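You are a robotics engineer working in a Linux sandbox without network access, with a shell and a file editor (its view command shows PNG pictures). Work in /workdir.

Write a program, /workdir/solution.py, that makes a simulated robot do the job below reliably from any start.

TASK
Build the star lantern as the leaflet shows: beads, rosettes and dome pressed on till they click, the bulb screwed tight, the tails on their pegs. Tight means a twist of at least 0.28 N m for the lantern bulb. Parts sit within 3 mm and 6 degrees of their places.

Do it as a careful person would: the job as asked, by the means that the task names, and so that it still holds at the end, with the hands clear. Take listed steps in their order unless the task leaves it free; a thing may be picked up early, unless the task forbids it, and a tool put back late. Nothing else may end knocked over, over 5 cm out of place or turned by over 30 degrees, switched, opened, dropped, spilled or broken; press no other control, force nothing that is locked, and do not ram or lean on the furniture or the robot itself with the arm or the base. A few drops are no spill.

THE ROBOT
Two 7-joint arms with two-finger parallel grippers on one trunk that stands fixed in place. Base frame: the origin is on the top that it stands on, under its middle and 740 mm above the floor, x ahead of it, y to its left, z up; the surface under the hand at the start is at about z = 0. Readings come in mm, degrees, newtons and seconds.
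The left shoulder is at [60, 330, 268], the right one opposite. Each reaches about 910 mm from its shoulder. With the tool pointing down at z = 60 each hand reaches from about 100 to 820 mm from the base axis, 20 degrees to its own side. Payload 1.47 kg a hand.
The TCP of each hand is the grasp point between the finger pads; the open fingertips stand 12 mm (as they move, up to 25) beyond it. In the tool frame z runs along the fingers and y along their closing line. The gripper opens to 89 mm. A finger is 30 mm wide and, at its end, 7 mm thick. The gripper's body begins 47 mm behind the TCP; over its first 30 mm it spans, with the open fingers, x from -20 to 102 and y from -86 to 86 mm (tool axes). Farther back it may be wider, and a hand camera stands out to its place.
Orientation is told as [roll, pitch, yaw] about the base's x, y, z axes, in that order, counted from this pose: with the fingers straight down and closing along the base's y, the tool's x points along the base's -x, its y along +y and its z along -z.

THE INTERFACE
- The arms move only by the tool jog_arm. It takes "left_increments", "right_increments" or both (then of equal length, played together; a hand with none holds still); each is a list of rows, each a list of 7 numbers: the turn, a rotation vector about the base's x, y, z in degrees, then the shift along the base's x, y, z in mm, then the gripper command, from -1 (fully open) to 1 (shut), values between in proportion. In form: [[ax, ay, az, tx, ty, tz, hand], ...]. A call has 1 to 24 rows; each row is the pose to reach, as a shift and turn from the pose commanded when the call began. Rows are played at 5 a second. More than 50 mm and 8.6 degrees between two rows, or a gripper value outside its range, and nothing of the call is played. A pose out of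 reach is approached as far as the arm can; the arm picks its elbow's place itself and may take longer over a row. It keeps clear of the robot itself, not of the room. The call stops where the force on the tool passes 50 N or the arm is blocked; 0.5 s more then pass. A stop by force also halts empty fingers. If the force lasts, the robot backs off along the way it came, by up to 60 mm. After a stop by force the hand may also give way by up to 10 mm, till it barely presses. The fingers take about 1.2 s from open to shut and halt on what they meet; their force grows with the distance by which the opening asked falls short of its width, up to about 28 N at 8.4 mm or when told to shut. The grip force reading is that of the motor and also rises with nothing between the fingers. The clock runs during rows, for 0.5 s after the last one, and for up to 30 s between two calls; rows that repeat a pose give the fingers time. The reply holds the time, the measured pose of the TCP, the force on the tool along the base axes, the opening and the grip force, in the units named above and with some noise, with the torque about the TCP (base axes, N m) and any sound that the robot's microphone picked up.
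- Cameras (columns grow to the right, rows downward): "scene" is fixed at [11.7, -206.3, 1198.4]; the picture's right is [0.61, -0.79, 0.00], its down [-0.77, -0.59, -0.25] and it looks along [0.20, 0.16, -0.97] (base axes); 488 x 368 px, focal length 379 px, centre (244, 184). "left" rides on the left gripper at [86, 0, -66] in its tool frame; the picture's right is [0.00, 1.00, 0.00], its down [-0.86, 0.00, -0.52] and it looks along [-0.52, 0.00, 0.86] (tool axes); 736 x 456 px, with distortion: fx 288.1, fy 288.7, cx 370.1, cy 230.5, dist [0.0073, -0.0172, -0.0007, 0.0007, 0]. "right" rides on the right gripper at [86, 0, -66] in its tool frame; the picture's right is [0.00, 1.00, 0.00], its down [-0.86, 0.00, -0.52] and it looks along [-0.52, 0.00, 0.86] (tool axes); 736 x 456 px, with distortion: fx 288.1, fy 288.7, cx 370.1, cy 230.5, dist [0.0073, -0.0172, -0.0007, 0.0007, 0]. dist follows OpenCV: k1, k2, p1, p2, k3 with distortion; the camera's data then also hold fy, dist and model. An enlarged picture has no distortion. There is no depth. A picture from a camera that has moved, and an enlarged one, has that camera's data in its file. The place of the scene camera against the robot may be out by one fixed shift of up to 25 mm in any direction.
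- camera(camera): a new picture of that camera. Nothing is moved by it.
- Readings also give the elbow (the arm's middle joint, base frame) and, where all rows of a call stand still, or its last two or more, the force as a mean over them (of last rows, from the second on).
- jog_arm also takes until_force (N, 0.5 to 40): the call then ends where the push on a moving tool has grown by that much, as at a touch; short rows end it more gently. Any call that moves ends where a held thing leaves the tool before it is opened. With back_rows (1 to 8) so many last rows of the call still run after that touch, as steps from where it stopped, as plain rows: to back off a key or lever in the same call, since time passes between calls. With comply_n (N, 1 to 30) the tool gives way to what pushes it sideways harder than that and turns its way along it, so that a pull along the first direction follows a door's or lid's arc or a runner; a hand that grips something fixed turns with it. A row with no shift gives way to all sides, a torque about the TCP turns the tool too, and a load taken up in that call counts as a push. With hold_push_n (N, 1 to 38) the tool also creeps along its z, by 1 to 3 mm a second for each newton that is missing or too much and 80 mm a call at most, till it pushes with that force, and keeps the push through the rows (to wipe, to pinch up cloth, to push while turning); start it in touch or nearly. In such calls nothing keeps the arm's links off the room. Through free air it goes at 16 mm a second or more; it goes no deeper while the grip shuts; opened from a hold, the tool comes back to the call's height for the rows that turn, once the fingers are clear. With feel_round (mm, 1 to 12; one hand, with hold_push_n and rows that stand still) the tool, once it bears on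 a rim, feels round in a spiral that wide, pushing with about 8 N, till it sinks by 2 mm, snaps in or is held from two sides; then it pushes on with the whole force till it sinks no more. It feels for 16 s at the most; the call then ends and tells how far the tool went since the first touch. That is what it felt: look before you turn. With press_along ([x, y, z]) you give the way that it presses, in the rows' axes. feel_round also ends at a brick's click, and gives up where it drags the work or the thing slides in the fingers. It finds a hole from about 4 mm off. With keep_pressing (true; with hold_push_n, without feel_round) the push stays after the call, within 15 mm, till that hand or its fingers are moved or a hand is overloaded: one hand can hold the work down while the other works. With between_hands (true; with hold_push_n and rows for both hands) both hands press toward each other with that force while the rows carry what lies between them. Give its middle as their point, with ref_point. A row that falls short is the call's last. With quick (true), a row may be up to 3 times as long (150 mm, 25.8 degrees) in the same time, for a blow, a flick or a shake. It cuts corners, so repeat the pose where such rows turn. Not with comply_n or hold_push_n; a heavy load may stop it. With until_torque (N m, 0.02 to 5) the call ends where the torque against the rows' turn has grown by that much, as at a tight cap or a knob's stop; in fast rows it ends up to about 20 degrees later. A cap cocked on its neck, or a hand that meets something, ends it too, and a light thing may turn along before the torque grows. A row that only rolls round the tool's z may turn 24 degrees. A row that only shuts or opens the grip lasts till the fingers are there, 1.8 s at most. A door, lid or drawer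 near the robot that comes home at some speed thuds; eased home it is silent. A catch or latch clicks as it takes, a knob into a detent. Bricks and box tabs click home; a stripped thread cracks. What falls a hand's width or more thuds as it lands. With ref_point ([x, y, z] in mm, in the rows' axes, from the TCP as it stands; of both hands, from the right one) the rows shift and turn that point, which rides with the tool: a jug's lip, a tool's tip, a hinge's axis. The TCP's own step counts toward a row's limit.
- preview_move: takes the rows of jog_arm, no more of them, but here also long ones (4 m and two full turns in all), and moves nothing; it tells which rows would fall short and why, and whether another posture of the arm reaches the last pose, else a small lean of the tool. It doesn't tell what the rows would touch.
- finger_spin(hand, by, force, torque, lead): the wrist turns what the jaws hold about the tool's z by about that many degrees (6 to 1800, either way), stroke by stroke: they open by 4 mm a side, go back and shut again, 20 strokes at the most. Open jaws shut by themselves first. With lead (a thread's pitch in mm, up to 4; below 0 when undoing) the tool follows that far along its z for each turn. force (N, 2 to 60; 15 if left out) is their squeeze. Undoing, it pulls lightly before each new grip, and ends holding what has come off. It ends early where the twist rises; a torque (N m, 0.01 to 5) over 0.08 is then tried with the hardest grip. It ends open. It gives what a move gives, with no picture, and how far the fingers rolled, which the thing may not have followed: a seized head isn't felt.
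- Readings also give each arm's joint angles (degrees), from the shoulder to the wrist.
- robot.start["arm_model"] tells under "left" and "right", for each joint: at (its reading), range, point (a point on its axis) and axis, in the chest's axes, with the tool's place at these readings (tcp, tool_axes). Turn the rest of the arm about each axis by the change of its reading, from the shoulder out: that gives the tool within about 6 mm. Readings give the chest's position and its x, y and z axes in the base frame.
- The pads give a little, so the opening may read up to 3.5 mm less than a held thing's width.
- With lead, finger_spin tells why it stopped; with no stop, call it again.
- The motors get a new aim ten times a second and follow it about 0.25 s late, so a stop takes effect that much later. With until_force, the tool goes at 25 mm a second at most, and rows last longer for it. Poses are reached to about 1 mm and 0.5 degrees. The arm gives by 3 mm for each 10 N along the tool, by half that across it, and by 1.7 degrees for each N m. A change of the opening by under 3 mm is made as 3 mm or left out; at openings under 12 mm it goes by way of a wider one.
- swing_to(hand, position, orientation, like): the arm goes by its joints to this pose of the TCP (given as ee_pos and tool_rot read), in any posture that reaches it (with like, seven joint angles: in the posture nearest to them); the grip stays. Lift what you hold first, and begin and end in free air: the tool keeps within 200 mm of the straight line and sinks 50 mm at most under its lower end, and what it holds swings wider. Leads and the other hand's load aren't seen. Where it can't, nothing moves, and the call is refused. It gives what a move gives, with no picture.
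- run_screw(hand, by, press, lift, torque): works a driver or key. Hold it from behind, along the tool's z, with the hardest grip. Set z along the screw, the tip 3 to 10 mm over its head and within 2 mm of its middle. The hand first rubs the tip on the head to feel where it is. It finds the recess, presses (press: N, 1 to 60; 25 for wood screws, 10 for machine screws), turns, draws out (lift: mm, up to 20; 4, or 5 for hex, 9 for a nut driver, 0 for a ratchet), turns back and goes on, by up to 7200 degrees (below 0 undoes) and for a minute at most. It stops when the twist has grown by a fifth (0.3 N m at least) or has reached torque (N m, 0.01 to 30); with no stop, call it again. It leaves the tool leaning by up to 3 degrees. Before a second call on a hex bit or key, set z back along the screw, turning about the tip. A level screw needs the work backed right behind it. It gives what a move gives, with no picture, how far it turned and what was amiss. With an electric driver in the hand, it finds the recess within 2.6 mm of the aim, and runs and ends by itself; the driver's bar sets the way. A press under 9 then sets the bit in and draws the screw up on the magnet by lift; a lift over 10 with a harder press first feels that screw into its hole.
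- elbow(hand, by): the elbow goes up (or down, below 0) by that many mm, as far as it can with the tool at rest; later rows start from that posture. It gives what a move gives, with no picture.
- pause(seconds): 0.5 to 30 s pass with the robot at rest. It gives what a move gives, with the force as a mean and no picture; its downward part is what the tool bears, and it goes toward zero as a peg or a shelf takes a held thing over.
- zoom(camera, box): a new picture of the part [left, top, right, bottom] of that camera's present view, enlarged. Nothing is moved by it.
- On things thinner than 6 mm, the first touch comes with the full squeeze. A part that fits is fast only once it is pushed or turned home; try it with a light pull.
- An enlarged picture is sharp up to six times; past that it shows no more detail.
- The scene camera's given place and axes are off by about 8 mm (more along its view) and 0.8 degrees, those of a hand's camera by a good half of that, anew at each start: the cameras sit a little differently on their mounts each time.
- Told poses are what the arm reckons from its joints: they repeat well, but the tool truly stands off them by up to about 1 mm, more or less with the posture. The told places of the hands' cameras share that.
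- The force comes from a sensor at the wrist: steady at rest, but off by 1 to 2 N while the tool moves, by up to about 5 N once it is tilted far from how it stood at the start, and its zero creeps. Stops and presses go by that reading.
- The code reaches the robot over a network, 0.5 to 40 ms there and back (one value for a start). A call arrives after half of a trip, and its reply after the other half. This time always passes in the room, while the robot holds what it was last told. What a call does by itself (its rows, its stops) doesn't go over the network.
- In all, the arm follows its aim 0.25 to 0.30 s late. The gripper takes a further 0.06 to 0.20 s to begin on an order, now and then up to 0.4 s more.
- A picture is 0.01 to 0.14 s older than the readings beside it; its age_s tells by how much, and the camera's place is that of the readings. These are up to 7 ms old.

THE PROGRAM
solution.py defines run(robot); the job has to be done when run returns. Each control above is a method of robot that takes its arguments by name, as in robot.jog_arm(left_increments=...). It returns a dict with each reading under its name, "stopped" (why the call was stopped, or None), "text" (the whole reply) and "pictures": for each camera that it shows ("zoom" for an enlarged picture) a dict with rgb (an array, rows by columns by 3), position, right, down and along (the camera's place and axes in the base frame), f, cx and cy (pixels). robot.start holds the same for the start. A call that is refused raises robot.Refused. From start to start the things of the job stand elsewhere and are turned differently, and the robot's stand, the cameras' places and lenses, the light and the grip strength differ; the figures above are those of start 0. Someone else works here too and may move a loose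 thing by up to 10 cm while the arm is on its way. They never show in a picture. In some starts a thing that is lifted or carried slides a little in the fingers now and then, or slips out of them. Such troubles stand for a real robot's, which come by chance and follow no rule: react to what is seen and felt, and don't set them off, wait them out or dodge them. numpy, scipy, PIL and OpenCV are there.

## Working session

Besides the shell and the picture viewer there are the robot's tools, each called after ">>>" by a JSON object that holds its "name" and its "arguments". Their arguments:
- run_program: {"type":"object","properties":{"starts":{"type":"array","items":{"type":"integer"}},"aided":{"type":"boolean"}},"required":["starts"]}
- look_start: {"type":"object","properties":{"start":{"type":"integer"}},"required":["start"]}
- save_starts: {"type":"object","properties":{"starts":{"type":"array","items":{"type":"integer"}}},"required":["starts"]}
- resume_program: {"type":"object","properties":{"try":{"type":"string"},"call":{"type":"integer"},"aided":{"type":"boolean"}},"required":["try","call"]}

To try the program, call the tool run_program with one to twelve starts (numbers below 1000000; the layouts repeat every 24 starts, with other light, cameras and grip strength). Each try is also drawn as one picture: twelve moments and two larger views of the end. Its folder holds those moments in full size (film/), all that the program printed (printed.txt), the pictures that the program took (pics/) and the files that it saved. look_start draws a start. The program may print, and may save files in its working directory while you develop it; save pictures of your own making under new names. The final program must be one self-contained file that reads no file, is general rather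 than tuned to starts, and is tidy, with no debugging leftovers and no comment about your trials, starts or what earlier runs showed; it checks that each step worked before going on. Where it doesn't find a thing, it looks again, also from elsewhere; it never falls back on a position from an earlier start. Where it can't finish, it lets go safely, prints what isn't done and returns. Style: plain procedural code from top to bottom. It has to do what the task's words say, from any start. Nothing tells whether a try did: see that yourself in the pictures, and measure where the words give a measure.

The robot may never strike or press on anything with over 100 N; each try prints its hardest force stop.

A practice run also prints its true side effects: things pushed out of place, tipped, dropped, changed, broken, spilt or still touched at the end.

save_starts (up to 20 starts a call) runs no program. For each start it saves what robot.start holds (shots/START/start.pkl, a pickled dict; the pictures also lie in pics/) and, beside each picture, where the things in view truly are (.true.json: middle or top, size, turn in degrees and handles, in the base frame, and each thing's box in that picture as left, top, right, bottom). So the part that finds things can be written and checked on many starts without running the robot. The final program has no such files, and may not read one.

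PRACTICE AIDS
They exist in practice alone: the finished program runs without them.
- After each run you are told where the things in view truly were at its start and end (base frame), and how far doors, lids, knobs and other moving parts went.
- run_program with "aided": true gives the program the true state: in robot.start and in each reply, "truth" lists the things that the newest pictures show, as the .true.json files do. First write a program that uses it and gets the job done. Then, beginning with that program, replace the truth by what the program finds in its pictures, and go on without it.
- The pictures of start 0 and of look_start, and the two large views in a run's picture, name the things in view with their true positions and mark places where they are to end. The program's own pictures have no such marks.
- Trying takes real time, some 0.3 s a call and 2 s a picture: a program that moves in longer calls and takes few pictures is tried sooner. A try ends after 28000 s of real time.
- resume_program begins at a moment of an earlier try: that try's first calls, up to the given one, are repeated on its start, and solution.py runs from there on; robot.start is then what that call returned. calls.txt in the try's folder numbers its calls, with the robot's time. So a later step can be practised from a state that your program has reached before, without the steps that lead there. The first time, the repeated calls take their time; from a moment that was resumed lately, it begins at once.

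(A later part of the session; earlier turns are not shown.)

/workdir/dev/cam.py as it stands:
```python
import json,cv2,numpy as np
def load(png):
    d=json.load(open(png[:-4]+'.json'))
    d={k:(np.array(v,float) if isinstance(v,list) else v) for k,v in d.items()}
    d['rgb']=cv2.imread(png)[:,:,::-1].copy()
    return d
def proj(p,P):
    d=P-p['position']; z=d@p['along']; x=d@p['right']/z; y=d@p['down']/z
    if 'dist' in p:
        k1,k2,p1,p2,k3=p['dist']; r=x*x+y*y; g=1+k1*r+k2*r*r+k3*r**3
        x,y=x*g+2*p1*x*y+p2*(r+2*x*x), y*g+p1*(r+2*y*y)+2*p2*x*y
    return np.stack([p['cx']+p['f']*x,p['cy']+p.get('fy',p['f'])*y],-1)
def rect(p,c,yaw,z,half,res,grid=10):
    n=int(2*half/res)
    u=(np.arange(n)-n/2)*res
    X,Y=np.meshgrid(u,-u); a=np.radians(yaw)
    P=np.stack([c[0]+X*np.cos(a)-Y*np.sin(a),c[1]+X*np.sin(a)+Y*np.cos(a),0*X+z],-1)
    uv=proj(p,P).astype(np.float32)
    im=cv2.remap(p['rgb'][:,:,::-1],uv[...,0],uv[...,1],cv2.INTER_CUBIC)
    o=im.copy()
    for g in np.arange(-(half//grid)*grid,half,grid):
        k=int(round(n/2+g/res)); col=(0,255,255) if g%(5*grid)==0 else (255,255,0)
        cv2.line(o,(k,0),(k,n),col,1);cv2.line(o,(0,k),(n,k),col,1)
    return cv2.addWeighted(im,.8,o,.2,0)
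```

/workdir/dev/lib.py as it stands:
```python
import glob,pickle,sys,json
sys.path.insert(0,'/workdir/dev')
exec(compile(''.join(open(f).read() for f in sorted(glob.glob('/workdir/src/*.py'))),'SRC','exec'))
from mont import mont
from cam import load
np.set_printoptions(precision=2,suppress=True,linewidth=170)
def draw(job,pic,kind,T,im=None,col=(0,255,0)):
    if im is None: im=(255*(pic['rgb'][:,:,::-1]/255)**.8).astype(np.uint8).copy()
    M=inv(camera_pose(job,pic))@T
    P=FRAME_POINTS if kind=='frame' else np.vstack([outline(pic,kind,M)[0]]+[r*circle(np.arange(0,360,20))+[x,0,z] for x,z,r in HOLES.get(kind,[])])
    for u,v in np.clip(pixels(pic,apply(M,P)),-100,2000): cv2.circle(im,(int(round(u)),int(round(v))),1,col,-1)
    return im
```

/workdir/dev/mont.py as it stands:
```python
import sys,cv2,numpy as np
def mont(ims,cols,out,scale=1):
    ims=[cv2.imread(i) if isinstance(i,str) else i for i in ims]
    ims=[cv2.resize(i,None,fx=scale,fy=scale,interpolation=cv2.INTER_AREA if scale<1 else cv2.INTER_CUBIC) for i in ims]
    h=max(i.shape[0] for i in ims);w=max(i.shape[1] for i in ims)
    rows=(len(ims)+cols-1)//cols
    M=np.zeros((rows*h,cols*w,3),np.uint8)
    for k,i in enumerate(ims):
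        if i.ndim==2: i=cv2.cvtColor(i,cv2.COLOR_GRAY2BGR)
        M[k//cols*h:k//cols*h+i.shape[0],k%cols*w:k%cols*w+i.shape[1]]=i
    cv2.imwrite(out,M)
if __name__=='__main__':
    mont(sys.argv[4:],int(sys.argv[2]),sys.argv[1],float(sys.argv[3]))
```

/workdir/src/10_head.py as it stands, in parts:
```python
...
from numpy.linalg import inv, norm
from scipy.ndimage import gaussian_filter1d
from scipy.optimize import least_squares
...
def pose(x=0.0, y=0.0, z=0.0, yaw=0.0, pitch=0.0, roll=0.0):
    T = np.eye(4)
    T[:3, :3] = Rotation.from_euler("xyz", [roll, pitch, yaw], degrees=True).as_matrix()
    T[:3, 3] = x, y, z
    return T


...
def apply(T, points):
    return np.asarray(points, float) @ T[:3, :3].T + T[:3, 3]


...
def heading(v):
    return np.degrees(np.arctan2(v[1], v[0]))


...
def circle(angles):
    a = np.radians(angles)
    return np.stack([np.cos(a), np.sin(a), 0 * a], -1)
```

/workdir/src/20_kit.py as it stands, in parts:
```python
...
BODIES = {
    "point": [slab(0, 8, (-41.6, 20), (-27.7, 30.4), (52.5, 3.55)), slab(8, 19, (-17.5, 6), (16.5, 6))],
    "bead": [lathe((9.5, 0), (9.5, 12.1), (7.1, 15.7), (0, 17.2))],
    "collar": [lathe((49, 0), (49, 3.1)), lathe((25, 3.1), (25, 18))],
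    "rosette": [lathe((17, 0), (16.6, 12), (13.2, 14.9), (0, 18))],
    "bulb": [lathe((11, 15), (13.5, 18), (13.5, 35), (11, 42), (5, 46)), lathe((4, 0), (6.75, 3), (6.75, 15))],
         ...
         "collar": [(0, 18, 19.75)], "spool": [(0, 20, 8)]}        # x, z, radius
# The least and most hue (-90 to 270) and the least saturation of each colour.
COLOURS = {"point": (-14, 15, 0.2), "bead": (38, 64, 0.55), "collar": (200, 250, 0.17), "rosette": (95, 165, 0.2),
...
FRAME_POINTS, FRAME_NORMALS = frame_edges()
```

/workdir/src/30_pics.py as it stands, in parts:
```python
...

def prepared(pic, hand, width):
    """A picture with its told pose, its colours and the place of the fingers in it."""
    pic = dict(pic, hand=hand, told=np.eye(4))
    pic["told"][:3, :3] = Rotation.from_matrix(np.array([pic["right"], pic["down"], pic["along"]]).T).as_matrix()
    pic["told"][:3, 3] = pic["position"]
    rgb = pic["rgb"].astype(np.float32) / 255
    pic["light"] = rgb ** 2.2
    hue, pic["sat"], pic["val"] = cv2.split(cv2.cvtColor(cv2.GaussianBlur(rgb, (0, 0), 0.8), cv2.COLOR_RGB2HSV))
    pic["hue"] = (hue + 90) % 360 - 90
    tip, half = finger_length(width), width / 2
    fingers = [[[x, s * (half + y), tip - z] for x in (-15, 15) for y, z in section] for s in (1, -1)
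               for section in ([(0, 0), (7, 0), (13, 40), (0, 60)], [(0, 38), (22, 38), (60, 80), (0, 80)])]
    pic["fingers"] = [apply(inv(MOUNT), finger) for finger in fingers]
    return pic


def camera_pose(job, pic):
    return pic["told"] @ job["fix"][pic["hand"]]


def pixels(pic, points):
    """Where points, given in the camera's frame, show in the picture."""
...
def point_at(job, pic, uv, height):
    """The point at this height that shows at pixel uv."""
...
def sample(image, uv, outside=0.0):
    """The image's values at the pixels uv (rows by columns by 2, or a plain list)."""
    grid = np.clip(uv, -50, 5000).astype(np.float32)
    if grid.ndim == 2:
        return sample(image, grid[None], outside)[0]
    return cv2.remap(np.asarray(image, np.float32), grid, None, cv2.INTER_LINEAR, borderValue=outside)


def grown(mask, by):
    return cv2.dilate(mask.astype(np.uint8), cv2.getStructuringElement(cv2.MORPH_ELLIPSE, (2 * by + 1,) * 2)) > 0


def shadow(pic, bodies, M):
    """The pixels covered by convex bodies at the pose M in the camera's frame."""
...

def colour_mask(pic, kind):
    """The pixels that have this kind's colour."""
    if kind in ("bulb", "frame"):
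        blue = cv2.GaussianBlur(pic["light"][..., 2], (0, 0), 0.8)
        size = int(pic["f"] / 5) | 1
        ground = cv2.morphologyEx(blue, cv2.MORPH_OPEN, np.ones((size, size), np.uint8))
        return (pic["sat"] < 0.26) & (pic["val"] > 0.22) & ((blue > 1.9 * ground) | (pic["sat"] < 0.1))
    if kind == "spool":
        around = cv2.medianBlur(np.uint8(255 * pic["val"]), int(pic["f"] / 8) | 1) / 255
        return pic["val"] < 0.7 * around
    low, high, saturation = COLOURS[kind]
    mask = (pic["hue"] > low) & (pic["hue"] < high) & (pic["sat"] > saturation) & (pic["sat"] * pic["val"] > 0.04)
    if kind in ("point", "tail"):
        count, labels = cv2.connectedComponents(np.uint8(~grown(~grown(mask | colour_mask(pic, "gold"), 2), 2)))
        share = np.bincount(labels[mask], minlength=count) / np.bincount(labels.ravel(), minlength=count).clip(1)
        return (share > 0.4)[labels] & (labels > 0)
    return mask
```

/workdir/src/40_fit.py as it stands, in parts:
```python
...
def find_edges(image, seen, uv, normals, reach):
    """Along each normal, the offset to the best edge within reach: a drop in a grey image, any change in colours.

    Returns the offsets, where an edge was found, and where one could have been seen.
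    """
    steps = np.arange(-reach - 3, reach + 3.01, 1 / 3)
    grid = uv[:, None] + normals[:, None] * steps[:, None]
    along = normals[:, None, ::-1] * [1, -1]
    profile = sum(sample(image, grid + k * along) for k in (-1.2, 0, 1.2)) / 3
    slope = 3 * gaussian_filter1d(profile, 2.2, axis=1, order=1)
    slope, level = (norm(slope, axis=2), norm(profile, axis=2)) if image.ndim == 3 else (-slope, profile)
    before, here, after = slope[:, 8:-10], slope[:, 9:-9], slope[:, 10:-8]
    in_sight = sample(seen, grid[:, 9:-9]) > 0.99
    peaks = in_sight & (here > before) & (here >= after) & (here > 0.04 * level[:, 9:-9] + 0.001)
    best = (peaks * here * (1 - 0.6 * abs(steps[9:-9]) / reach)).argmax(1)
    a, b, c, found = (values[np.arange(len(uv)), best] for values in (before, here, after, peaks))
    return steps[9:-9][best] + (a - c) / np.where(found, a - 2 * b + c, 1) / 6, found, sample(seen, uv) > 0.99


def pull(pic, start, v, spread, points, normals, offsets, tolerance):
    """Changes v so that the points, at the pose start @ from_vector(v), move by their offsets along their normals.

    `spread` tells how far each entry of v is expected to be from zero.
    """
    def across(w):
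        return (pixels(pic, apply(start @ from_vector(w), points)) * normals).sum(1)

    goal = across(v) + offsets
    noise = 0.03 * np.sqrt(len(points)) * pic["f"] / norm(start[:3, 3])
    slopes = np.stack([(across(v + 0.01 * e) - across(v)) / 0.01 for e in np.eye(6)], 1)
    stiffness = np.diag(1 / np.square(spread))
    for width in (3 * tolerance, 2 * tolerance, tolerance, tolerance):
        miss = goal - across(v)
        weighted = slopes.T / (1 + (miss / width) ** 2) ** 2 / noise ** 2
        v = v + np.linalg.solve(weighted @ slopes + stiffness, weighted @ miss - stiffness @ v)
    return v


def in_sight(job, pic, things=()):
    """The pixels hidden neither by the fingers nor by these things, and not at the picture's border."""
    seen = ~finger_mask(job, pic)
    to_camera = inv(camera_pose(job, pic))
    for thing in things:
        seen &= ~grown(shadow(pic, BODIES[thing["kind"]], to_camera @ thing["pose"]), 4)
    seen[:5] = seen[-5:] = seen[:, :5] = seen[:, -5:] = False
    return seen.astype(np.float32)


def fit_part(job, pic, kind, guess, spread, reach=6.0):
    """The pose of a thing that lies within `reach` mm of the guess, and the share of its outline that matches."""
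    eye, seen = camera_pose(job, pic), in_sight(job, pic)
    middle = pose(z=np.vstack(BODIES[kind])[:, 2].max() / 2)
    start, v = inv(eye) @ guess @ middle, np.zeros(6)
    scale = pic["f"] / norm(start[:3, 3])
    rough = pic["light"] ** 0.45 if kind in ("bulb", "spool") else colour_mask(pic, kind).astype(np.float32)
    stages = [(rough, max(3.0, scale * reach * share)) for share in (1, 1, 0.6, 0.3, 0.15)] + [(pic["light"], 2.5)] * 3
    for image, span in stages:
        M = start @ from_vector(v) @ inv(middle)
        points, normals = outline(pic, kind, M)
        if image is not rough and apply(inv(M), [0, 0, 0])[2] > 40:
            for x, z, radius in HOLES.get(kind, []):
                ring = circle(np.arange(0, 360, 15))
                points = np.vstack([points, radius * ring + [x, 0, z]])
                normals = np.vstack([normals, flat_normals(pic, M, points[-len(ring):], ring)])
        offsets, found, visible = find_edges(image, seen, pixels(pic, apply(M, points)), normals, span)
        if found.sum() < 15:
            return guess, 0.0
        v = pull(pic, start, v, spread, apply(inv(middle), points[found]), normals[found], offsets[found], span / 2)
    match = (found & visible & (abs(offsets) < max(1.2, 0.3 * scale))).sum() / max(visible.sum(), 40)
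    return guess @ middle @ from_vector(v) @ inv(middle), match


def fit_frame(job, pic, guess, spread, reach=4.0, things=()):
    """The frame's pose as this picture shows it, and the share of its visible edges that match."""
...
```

View /workdir/pics/a.png

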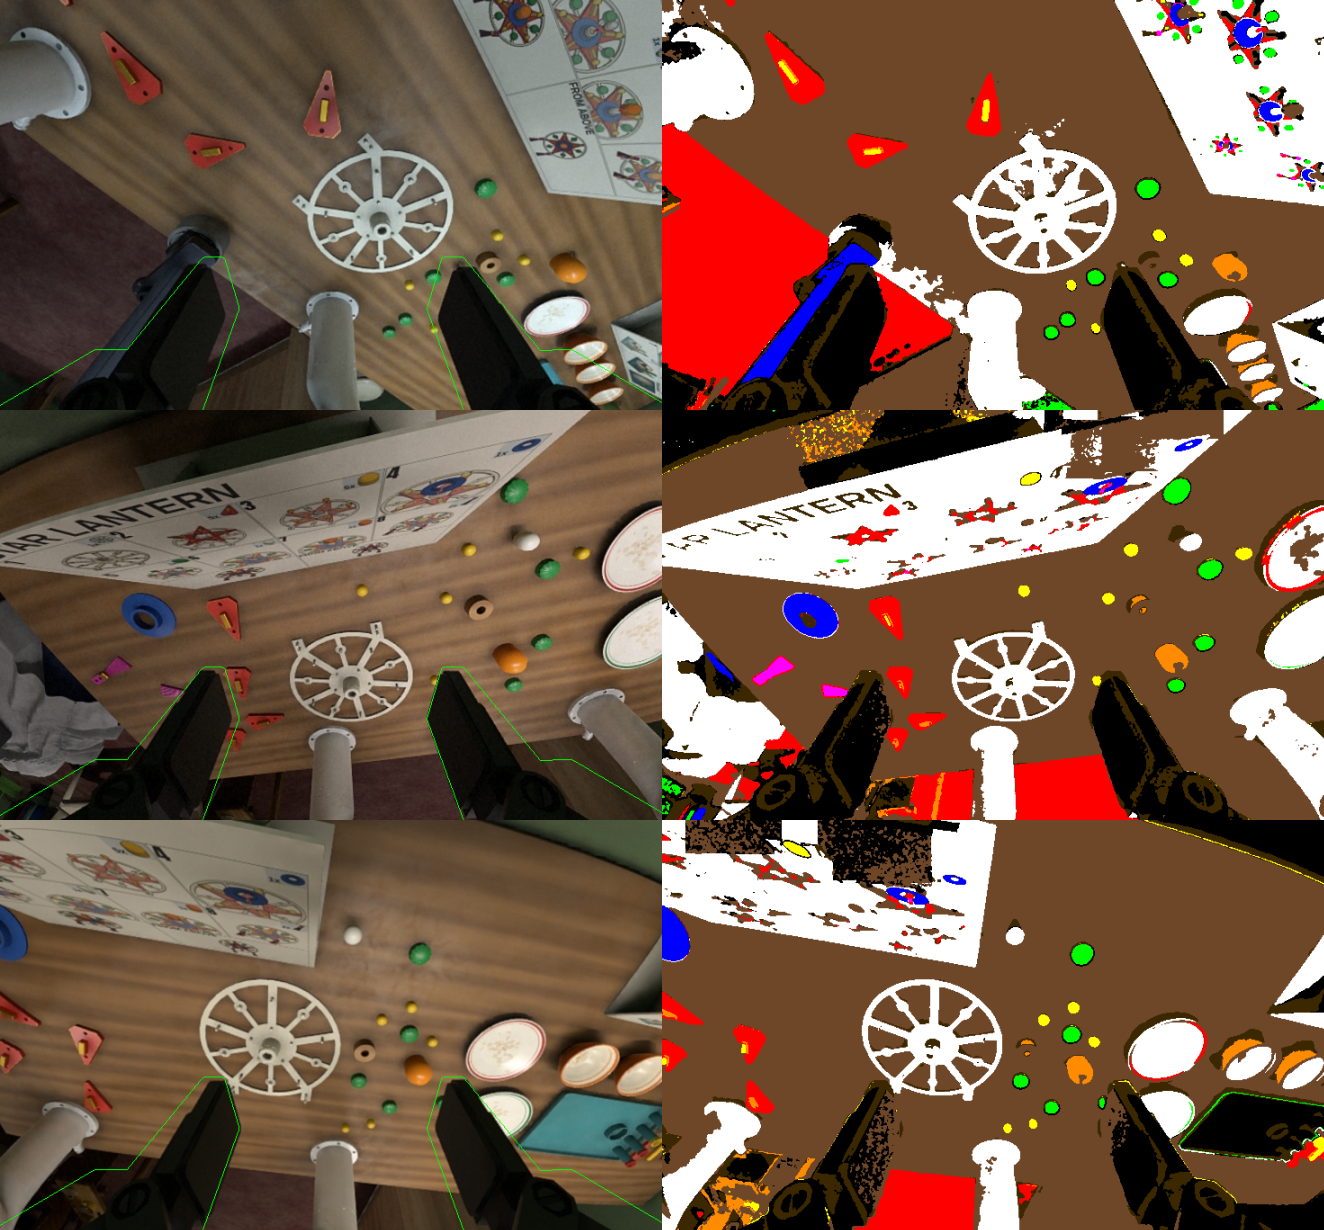

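```bash
cd /workdir && cat > src/45_find.py <<'E'
# ---------------------------------------------------------------- finding things

def find_frame(job, pic, things=()):
    """The frame's pose wherever it is in the picture, its turn known to a fifth only, and how well it matches."""
    x, y = np.meshgrid(np.arange(-100, 900, 3), np.arange(-900, 900, 3), indexing="ij")
    uv = pixels(pic, apply(inv(camera_pose(job, pic)), np.stack([x, y, 0 * x + 6], -1)))
    white = sample(colour_mask(pic, "frame"), uv)
    radius = np.hypot(*np.mgrid[-150:151:3, -150:151:3])
    ring = (abs(radius - 132) < 5) * 2.0 - (abs(radius - 132) < 10)
    best = cv2.filter2D(white, -1, ring, borderType=cv2.BORDER_CONSTANT).argmax()
    guesses = [pose(x.flat[best], y.flat[best], 0, yaw) for yaw in range(0, 72, 2)]
    guess = max(guesses, key=lambda T: frame_contrast(job, pic, T))
    return fit_frame(job, pic, guess, [8, 8, 5, 0.7, 0.7, 4], 6, things)


def frame_contrast(job, pic, T):
    """How many of the frame's edges have white on their inner side only, if it lies at T."""
    white, M = colour_mask(pic, "frame"), inv(camera_pose(job, pic)) @ T
    inner, outer = (sample(white, pixels(pic, apply(M, FRAME_POINTS + d * FRAME_NORMALS))) for d in (-2.5, 4))
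    return (inner - outer).sum()


def match_blob(job, pic, kind, blob, seen, rest):
    """The pose, resting this way, at which a thing covers a patch of pixels best, and the overlap."""
    to_camera, corners = inv(camera_pose(job, pic)), apply(rest, np.vstack(BODIES[kind]))
    middle = (corners.max(0) + corners.min(0)) / 2
    aim = point_at(job, pic, np.argwhere(blob).mean(0)[::-1], middle[2])
    tried = []
    for yaw in [0] if kind in ROUND and abs(rest[2, 2]) > 0.99 else range(0, 360, 10):
        T = pose(*aim, yaw) @ pose(*-middle) @ rest
        for _ in range(3):
            cover = shadow(pic, BODIES[kind], to_camera @ T) & seen
            tried.append((T, (cover & blob).sum() / (cover | blob).sum()))
            if tried[-1][1] < 0.3:
                break
            T = pose(*aim - point_at(job, pic, np.argwhere(cover).mean(0)[::-1], middle[2])) @ T
    return max(tried, key=lambda entry: entry[1])


def find_things(job, pic, kind):
    """The loose things of this kind that the picture shows."""
    seen, eye = in_sight(job, pic) > 0, camera_pose(job, pic)
    ground = colour_mask(pic, "wood")
    count, labels, boxes, middles = cv2.connectedComponentsWithStats(np.uint8(colour_mask(pic, kind) & seen))
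    found = []
    for k in np.flatnonzero(boxes[1:, 4] > 40) + 1:
        place = point_at(job, pic, middles[k], 10)
        if norm(place - eye[:3, 3]) > 800:
            continue
        if not 0.3 < boxes[k, 4] / max(1, shadow(pic, BODIES[kind], inv(eye) @ pose(*place[:2])).sum()) < 2.5:
            continue
        left, top = (boxes[k, :2] - boxes[k, 2:4].max()).clip(0)
        right, bottom = boxes[k, :2] + 2 * boxes[k, 2:4].max()
        window = np.s_[top:bottom, left:right]
        part = dict(pic, hue=pic["hue"][window], cx=pic["cx"] - left, cy=pic["cy"] - top)
        blob = binary_fill_holes(labels[window] == k)
        around = grown(blob, 8) & ~grown(blob, 3) & seen[window]
        if ground[window][around].sum() < 0.5 * around.sum():
            continue
        T, overlap = match_blob(job, part, kind, blob, seen[window], np.eye(4))
        if overlap > 0.5:
            T, match = fit_part(job, pic, kind, T, spread(kind, 5, 1, 0.1, 8))
            found.append({"kind": kind, "pose": T, "score": overlap * match, "o": overlap, "m": match})
    return found


E
python3 - <<'E'
s=open('/workdir/src/10_head.py').read()
s=s.replace('import gaussian_filter1d','import binary_fill_holes, gaussian_filter1d')
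open('/workdir/src/10_head.py','w').write(s)
s=open('/workdir/src/20_kit.py').read()
s=s.replace('# The least and most hue','ROUND = ("bead", "collar", "rosette", "bulb", "dome", "spool")\n# The least and most hue')
open('/workdir/src/20_kit.py','w').write(s)
s=open('/workdir/src/40_fit.py').read()
s=s.replace('def in_sight(job','''def spread(kind, across, up, tip, turn):
    """How far a thing may be off a guess: sideways and upward in mm, tipped and turned in degrees."""
    return [across, across, up, tip, tip, 0.01 if kind in ROUND else turn]


def in_sight(job''')
s=s.replace('start, v, spread,','start, v, leeway,').replace('`spread`','`leeway`').replace('np.square(spread)','np.square(leeway)').replace('guess, spread,','guess, leeway,')
s=s.replace('    in_sight = sample','    usable = sample').replace('peaks = in_sight &','peaks = usable &')
open('/workdir/src/40_fit.py','w').write(s)
s=open('/workdir/src/30_pics.py').read()
s=s.replace('''def colour_mask(pic, kind):
    """The pixels that have this kind's colour."""
''','''def colour_mask(pic, kind):
    """The pixels that have this kind's colour."""
    if kind not in pic["masks"]:
        pic["masks"][kind] = new_colour_mask(pic, kind)
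    return pic["masks"][kind]


def new_colour_mask(pic, kind):
''').replace('pic = dict(pic, hand=hand, told=np.eye(4))','pic = dict(pic, hand=hand, width=width, told=np.eye(4), masks={})')
s=s.replace('def prepared(pic, hand, width):','def prepared(pic, hand, width, white=1):').replace('rgb = pic["rgb"].astype(np.float32) / 255','rgb = np.float32(pic["rgb"] / 255 / white)')
open('/workdir/src/30_pics.py','w').write(s)
E
cat >> dev/lib.py <<'E'
KN={'lantern frame':'frame','red star point':'point','blue collar':'collar','pink lantern tail':'tail','yellow bead':'bead','green rosette':'rosette'}
def truth_list(t):
    out={}
    for x in t:
        k=KN.get(x['name'],'bulb' if 'bulb' in x['name'] else 'dome' if 'dome' in x['name'] else x['name'])
        T=pose(*x['centre'][:2],0,x['yaw'])@{'frame':pose(0,2.5),'point':pose(-4.3),'tail':pose(-38)}.get(k,np.eye(4))
        out[(k,*x['centre'])]={'kind':k,'pose':T}
    return list(out.values())
def survey_data(s):
    d=glob.glob(f'/workdir/runs/00[78]_start{s}')[0]
    fs=[f for f in sorted(glob.glob(d+'/pics/*.png')) if 'scene' not in f][:10]
    return [prepared(load(f),'left' if 'left' in f else 'right',89) for f in fs],truth_list(pickle.load(open(d+'/truth.pkl','rb')))
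E
cat > dev/t4.py <<'E'
from lib import *
import time
out={}
for s in range(24,48):
    t0=time.time()
    pics,tr=survey_data(s); job={'fix':{'left':np.eye(4),'right':np.eye(4)}}
    Ft=[t['pose'] for t in tr if t['kind']=='frame'][0]
    r=[find_frame(job,p) for p in pics]
    line=''; W={'left':[],'right':[]}
    for p,(T,q) in zip(pics,r):
        e=norm((T-Ft)[:2,3]); a=(heading((inv(Ft)@T)[:,0])+36)%72-36
        line+=' %.2f%s'%(q,'*' if e<20 and abs(a)<4 else ' ')
        if q>.5:
            uv=pixels(p,apply(inv(p['told'])@T,FRAME_POINTS-4.5*FRAME_NORMALS)); ok=sample(in_sight(job,p),uv)>.9
            c=np.median(sample(p['rgb'],uv[ok]),0); W[p['hand']].append(c/c.mean())
    out[s]={h:np.mean(W[h],0) if W[h] else np.ones(3) for h in W}
    print(s,line,out[s]['left'],out[s]['right'],'%.1f'%(time.time()-t0))
pickle.dump(out,open('/workdir/dev/white.pkl','wb'))
E
python3 dev/t4.py
```

```text
24  0.90* 0.90* 0.97* 0.92* 0.85* 0.99* 0.93* 0.93* 0.86* 0.90* [1.04 1.02 0.95] [0.98 1.03 0.99] 0.7
25  0.91* 0.93* 0.98* 0.92* 0.65  0.00* 0.94* 0.94* 0.85* 0.54* [1.06 1.02 0.92] [1.06 1.02 0.92] 0.6
26  0.90* 0.90* 0.98* 0.90* 0.86* 0.06  0.93* 0.93* 0.91* 0.89* [1.06 1.02 0.93] [1.05 1.02 0.94] 0.6
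27  0.92* 0.88* 0.98* 0.94* 0.88* 0.05  0.93* 0.94* 0.92* 0.87* [1.06 1.02 0.92] [1.02 1.02 0.95] 0.6
28  0.88* 0.91* 0.98* 0.94* 0.88* 0.74* 0.93* 0.93* 0.92* 0.88* [1.01 1.02 0.97] [1.02 1.02 0.96] 0.6
29  0.94* 0.89* 0.95* 0.94* 0.97* 0.92* 0.93* 0.67  0.91* 0.11  [1.07 1.01 0.92] [1.06 1.02 0.92] 0.6
30  0.92* 0.91* 0.98* 0.92* 0.88* 0.46  0.94* 0.94* 0.87* 0.69  [1.04 1.02 0.94] [1.04 1.02 0.94] 0.6
31  0.84* 0.93* 0.98* 0.93* 0.85* 0.60  0.93* 0.94* 0.91* 0.85* [1.01 1.02 0.97] [1.01 1.03 0.96] 0.6
32  0.93* 0.93* 0.91* 0.93* 0.94* 0.93* 0.13  0.92* 0.88* 0.15  [1.04 1.02 0.94] [1.04 1.02 0.94] 0.6
33  0.90* 0.88* 0.97* 0.91* 0.84* 0.98* 0.94* 0.93* 0.84* 0.82* [1.06 1.02 0.93] [1.07 1.02 0.91] 0.6
34  0.94* 0.88* 0.98* 0.92* 0.88* 0.66  0.93* 0.94* 0.90* 0.82* [1.07 1.02 0.91] [1.06 1.02 0.92] 0.7
35  0.93* 0.93* 0.98* 0.92* 0.88* 0.63  0.93* 0.94* 0.89* 0.82* [1.01 1.03 0.97] [1.02 1.02 0.96] 0.6
36  0.93* 0.94* 0.97* 0.94* 0.88* 0.95* 0.94* 0.94* 0.91* 0.90* [1.04 1.02 0.94] [1.02 1.02 0.95] 0.6
37  0.94* 0.94* 0.97* 0.92* 0.88* 0.41* 0.93* 0.93* 0.89* 0.78* [1.06 1.04 0.9 ] [1.08 1.02 0.9 ] 0.6
38  0.88* 0.89* 0.98* 0.94* 0.88* 0.07  0.66  0.67  0.65  0.83* [0.99 1.02 0.99] [1.06 1.02 0.92] 0.6
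39  0.92* 0.91* 0.99* 0.92* 0.87* 0.86* 0.94* 0.92* 0.83* 0.71  [1.03 1.02 0.95] [1.01 1.03 0.96] 0.6
40  0.99* 0.99* 1.00* 0.98* 0.95* 0.00* 0.99* 0.99* 0.98* 0.98* [1.02 1.02 0.96] [1.03 1.03 0.94] 0.6
41  0.94* 0.93* 0.97* 0.94* 0.88* 0.08  0.93* 0.94* 0.89* 0.82* [1.02 1.03 0.95] [1.   1.03 0.97] 0.6
42  1.00* 1.00* 1.00* 0.97* 0.97* 0.94* 0.99* 0.98* 0.94* 0.93* [1.04 1.03 0.93] [1.11 1.02 0.86] 0.7
43  0.94* 0.87* 0.97* 0.92* 0.88* 0.05  0.94* 0.94* 0.90* 0.89* [1.04 1.02 0.94] [1.03 1.02 0.95] 0.7
44  0.93* 0.93* 0.98* 0.93* 0.89* 0.06  0.93* 0.94* 0.92* 0.85* [1.03 1.02 0.95] [1.04 1.02 0.94] 0.7
45  0.92* 0.92* 0.98* 0.89* 0.67  0.92* 0.94* 0.94* 0.88* 0.95* [1.02 1.02 0.96] [1.   1.02 0.98] 0.6
46  0.94* 0.90* 0.89* 0.93* 0.93* 0.94* 0.18  0.85* 0.90* 0.12  [1.08 1.02 0.89] [1.08 1.02 0.89] 0.7
47  0.85* 0.88* 0.98* 0.91* 0.86* 0.88* 0.94* 0.93* 0.79* 0.88* [1.02 1.02 0.96] [1.03 1.02 0.95] 0.7
```

```bash
cd /workdir && python3 - <<'E'
s=open('/workdir/src/45_find.py').read()
a=s.index('    guesses = [pose(x.flat'); b=s.index('def match_blob')
s=s[:a]+'''    guesses = [pose(x.flat[best], y.flat[best], 0, yaw) for yaw in range(0, 36, 2)]
    spokes = np.vstack([r * circle(np.arange(18, 360, 36)) for r in range(55, 125, 5)])
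    guess = max(guesses, key=lambda T: sample(white, (apply(T, spokes)[:, 1::-1] + [900, 100]) / 3).sum())
    return max((fit_frame(job, pic, guess @ pose(yaw=turn), [8, 8, 5, 0.7, 0.7, 4], 6, things)
                for turn in range(0, 360, 36)), key=lambda fit: fit[1])


'''+s[b:]
s=s.replace("wherever it is in the picture, its turn known to a fifth only, and","wherever it is in the picture, and")
open('/workdir/src/45_find.py','w').write(s)
E
cat > dev/t5.py <<'E'
from lib import *
import time
WH=pickle.load(open('/workdir/dev/white.pkl','rb'))
COUNTS={'point':5,'bead':5,'collar':1,'rosette':5,'bulb':1,'dome':1,'tail':2}
for s in range(24,48):
    t0=time.time()
    pics,tr=survey_data(s); job={'fix':{'left':np.eye(4),'right':np.eye(4)}}
    pics=[prepared(p,p['hand'],89,WH[s][p['hand']]/[1.04,1.02,.94]) for p in pics]
    line=''
    for kind,n in COUNTS.items():
        f=sorted([t for p in pics for t in find_things(job,p,kind)],key=lambda t:-t['score']); G=[]
        for t in f:
            for g in G:
                if norm((g[0]['pose']-t['pose'])[:2,3])<22: g.append(t); break
            else: G.append([t])
        G.sort(key=lambda g:-sum(t['score']**2 for t in g))
        miss=[t['pose'][:2,3] for t in tr if t['kind']==kind and not any(norm((g[0]['pose']-t['pose'])[:2,3])<18 and (kind in ROUND or abs(heading((inv(t['pose'])@g[0]['pose'])[:,0]))<6) for g in G[:n])]
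        w=G[n-1] if len(G)>=n else None
        line+=' %s %s/%s%s'%(kind[:2],'%.1f(%.2f)'%(sum(t['score']**2 for t in w),w[0]['score']) if w else 'NONE','%.1f(%.2f)'%(sum(t['score']**2 for t in G[n]),G[n][0]['score']) if len(G)>n else '-',' MISS%s'%miss if miss else '')
    print(s,line,'%.0fs'%(time.time()-t0))
E
python3 dev/t5.py
```

```text
24  po 1.8(0.90)/0.6(0.79) be 1.4(0.87)/1.4(0.88) MISS[array([ 213., -550.])] co 4.5(0.99)/- ro 2.5(0.81)/- bu 0.8(0.63)/0.3(0.58) do 3.6(0.88)/- ta 2.8(0.90)/- 3s
25  po 1.4(0.87)/0.8(0.87) be 2.4(0.83)/0.7(0.86) co 4.6(0.98)/- ro 1.9(0.72)/- bu 0.9(0.75)/0.2(0.46) do 2.1(0.82)/- ta 2.1(0.75)/0.6(0.74) 3s
26  po 0.8(0.78)/0.6(0.79) be 1.9(0.82)/0.7(0.81) MISS[array([ 335., -378.])] co 2.6(0.92)/- ro 1.6(0.75)/- bu 1.7(0.70)/0.1(0.36) do 1.2(0.84)/- ta 1.8(0.82)/0.7(0.82) 3s
27  po 0.7(0.86)/0.7(0.85) be 1.3(0.83)/1.2(0.82) co 5.6(0.98)/- ro 1.0(0.73)/- bu 1.0(0.75)/0.1(0.34) do 1.6(0.72)/- ta 2.2(0.90)/1.7(0.81) MISS[array([577.57, 306.57])] 3s
28  po 0.6(0.79)/0.6(0.77) be 1.1(0.75)/0.0(0.17) co 3.5(0.98)/- ro 1.5(0.74)/0.1(0.31) bu 1.6(0.70)/0.1(0.31) do 2.1(0.73)/- ta 1.6(0.75)/0.8(0.66) 3s
29  po 1.3(0.84)/0.6(0.76) be 2.5(0.83)/- co 4.5(0.96)/- ro 1.2(0.82)/- bu 1.7(0.64)/0.3(0.55) do 2.1(0.83)/- ta 1.3(0.83)/0.7(0.84) 3s
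30  po 1.8(0.87)/0.7(0.83) MISS[array([270.29, 150.3 ])] be 1.6(0.79)/0.6(0.80) MISS[array([ 144., -203.])] co 4.3(0.96)/- ro 1.6(0.73)/- bu 0.6(0.59)/- do 1.8(0.69)/- ta 1.5(0.92)/0.7(0.82) MISS[array([565.24, 347.23]), array([288.38, 319.48])] 3s
31  po 1.4(0.87)/1.1(0.77) MISS[array([311.65, 415.72])] be 1.8(0.84)/- co 3.6(0.97)/- ro 1.3(0.80)/- bu 2.2(0.79)/0.1(0.34) do 1.4(0.70)/- ta 1.5(0.72)/- 3s
32  po 0.6(0.79)/0.6(0.78) MISS[array([108.25, 555.33])] be 1.9(0.82)/0.7(0.82) co 3.8(0.99)/- ro 1.3(0.82)/- bu 2.2(0.70)/0.3(0.58) do 3.1(0.87)/- ta 1.9(0.82)/0.6(0.74) 3s
33  po 1.4(0.89)/1.1(0.81) be 1.4(0.81)/0.4(0.65) co 4.2(0.95)/0.0(0.00) ro 0.9(0.70)/- bu 0.8(0.58)/0.1(0.34) do 4.0(0.88)/- ta 2.3(0.82)/0.1(0.33) 3s
34  po 1.3(0.83)/0.7(0.82) be 2.2(0.83)/- co 3.7(0.98)/0.9(0.93) ro 1.6(0.79)/0.2(0.47) bu 1.9(0.72)/0.1(0.33) do 3.4(0.81)/- ta 1.3(0.81)/0.5(0.73) MISS[array([534.01, 415.95])] 3s
35  po 1.5(0.86)/1.0(0.77) be 2.3(0.81)/0.4(0.62) MISS[array([ 249., -309.])] co 1.8(0.96)/0.0(0.00) ro 2.0(0.85)/- bu 1.3(0.59)/0.0(0.21) do 1.8(0.74)/- ta 1.8(0.86)/1.2(0.82) 3s
36  po 1.4(0.88)/0.5(0.73) be 1.2(0.70)/0.1(0.37) co 4.8(0.95)/- ro 1.6(0.68)/- bu 2.2(0.75)/0.1(0.38) do 3.3(0.85)/- ta 2.5(0.79)/- 3s
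37  po 1.4(0.85)/0.7(0.83) be 2.0(0.83)/0.7(0.83) co 5.0(0.96)/0.0(0.00) ro 1.7(0.90)/- bu 0.3(0.50)/0.1(0.38) do 2.2(0.81)/- ta 2.9(0.89)/- 3s
38  po 1.2(0.78)/1.1(0.80) MISS[array([299.7 , 260.92]), array([ 53.11, 177.85])] be 1.2(0.68)/0.5(0.69) co 4.4(0.97)/- ro 1.4(0.71)/- bu 0.8(0.54)/0.4(0.62) do 0.8(0.69)/- ta 2.3(0.81)/- 3s
39  po 1.6(0.92)/1.5(0.87) MISS[array([275.7, 157. ])] be 1.8(0.78)/0.6(0.76) co 2.7(0.98)/0.9(0.95) ro 1.7(0.86)/- bu 0.9(0.58)/0.1(0.31) do 2.7(0.84)/0.1(0.30) ta 1.1(0.77)/0.7(0.81) MISS[array([330.86, 369.26])] 3s
40  po 2.3(0.85)/0.6(0.75) be 2.0(0.80)/0.5(0.68) co 4.4(0.99)/0.0(0.00) ro 1.7(0.67)/- bu 1.1(0.59)/0.3(0.58) do 2.6(0.85)/- ta 2.4(0.81)/0.6(0.78) 3s
41  po 1.2(0.74)/0.4(0.63) be 2.6(0.78)/0.0(0.17) co 3.5(0.95)/0.4(0.65) ro 1.1(0.77)/- bu 1.3(0.68)/0.1(0.38) do 3.3(0.88)/0.0(0.00) ta 2.5(0.90)/- 3s
42  po 1.2(0.84)/0.7(0.84) MISS[array([288.71, 446.24])] be 2.1(0.84)/0.7(0.84) co 5.2(0.99)/- ro 1.5(0.77)/0.5(0.69) bu 0.6(0.57)/0.3(0.57) do 3.6(0.87)/- ta 2.3(0.80)/0.0(0.20) 3s
43  po 1.4(0.85)/1.3(0.80) be 2.5(0.84)/- co 3.7(0.97)/0.9(0.94) ro 1.4(0.84)/0.5(0.71) bu 1.4(0.66)/0.1(0.28) do 2.4(0.80)/- ta 1.0(0.72)/0.4(0.66) MISS[array([208.38, 293.48]), array([147.14, 378.69])] 3s
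44  po 2.0(0.82)/1.1(0.74) be 1.3(0.83)/0.7(0.83) co 4.2(0.97)/- ro 2.2(0.77)/- bu 1.7(0.83)/0.1(0.36) do 4.2(0.87)/- ta 2.3(0.77)/1.3(0.83) 4s
45  po 0.8(0.82)/0.5(0.70) MISS[array([262.3 , 507.08])] be 2.6(0.91)/- co 5.4(0.99)/0.0(0.00) ro 2.1(0.73)/- bu 1.7(0.67)/0.2(0.45) do 3.8(0.89)/- ta 1.6(0.77)/0.2(0.48) 4s
46  po 1.4(0.83)/0.7(0.85) be 2.2(0.80)/0.4(0.62) co 3.6(0.96)/- ro 2.3(0.81)/0.1(0.36) bu 1.0(0.64)/0.3(0.52) do 2.8(0.79)/0.0(0.21) ta 0.3(0.59)/- MISS[array([603.02, 890.85])] 3s
47  po 1.6(0.75)/0.7(0.82) MISS[array([184.82, 377.78])] be 1.6(0.76)/- co 4.7(0.99)/- ro 1.5(0.73)/- bu 1.2(0.63)/0.2(0.49) do 1.7(0.90)/- ta 2.2(0.85)/0.5(0.73) 3s
```

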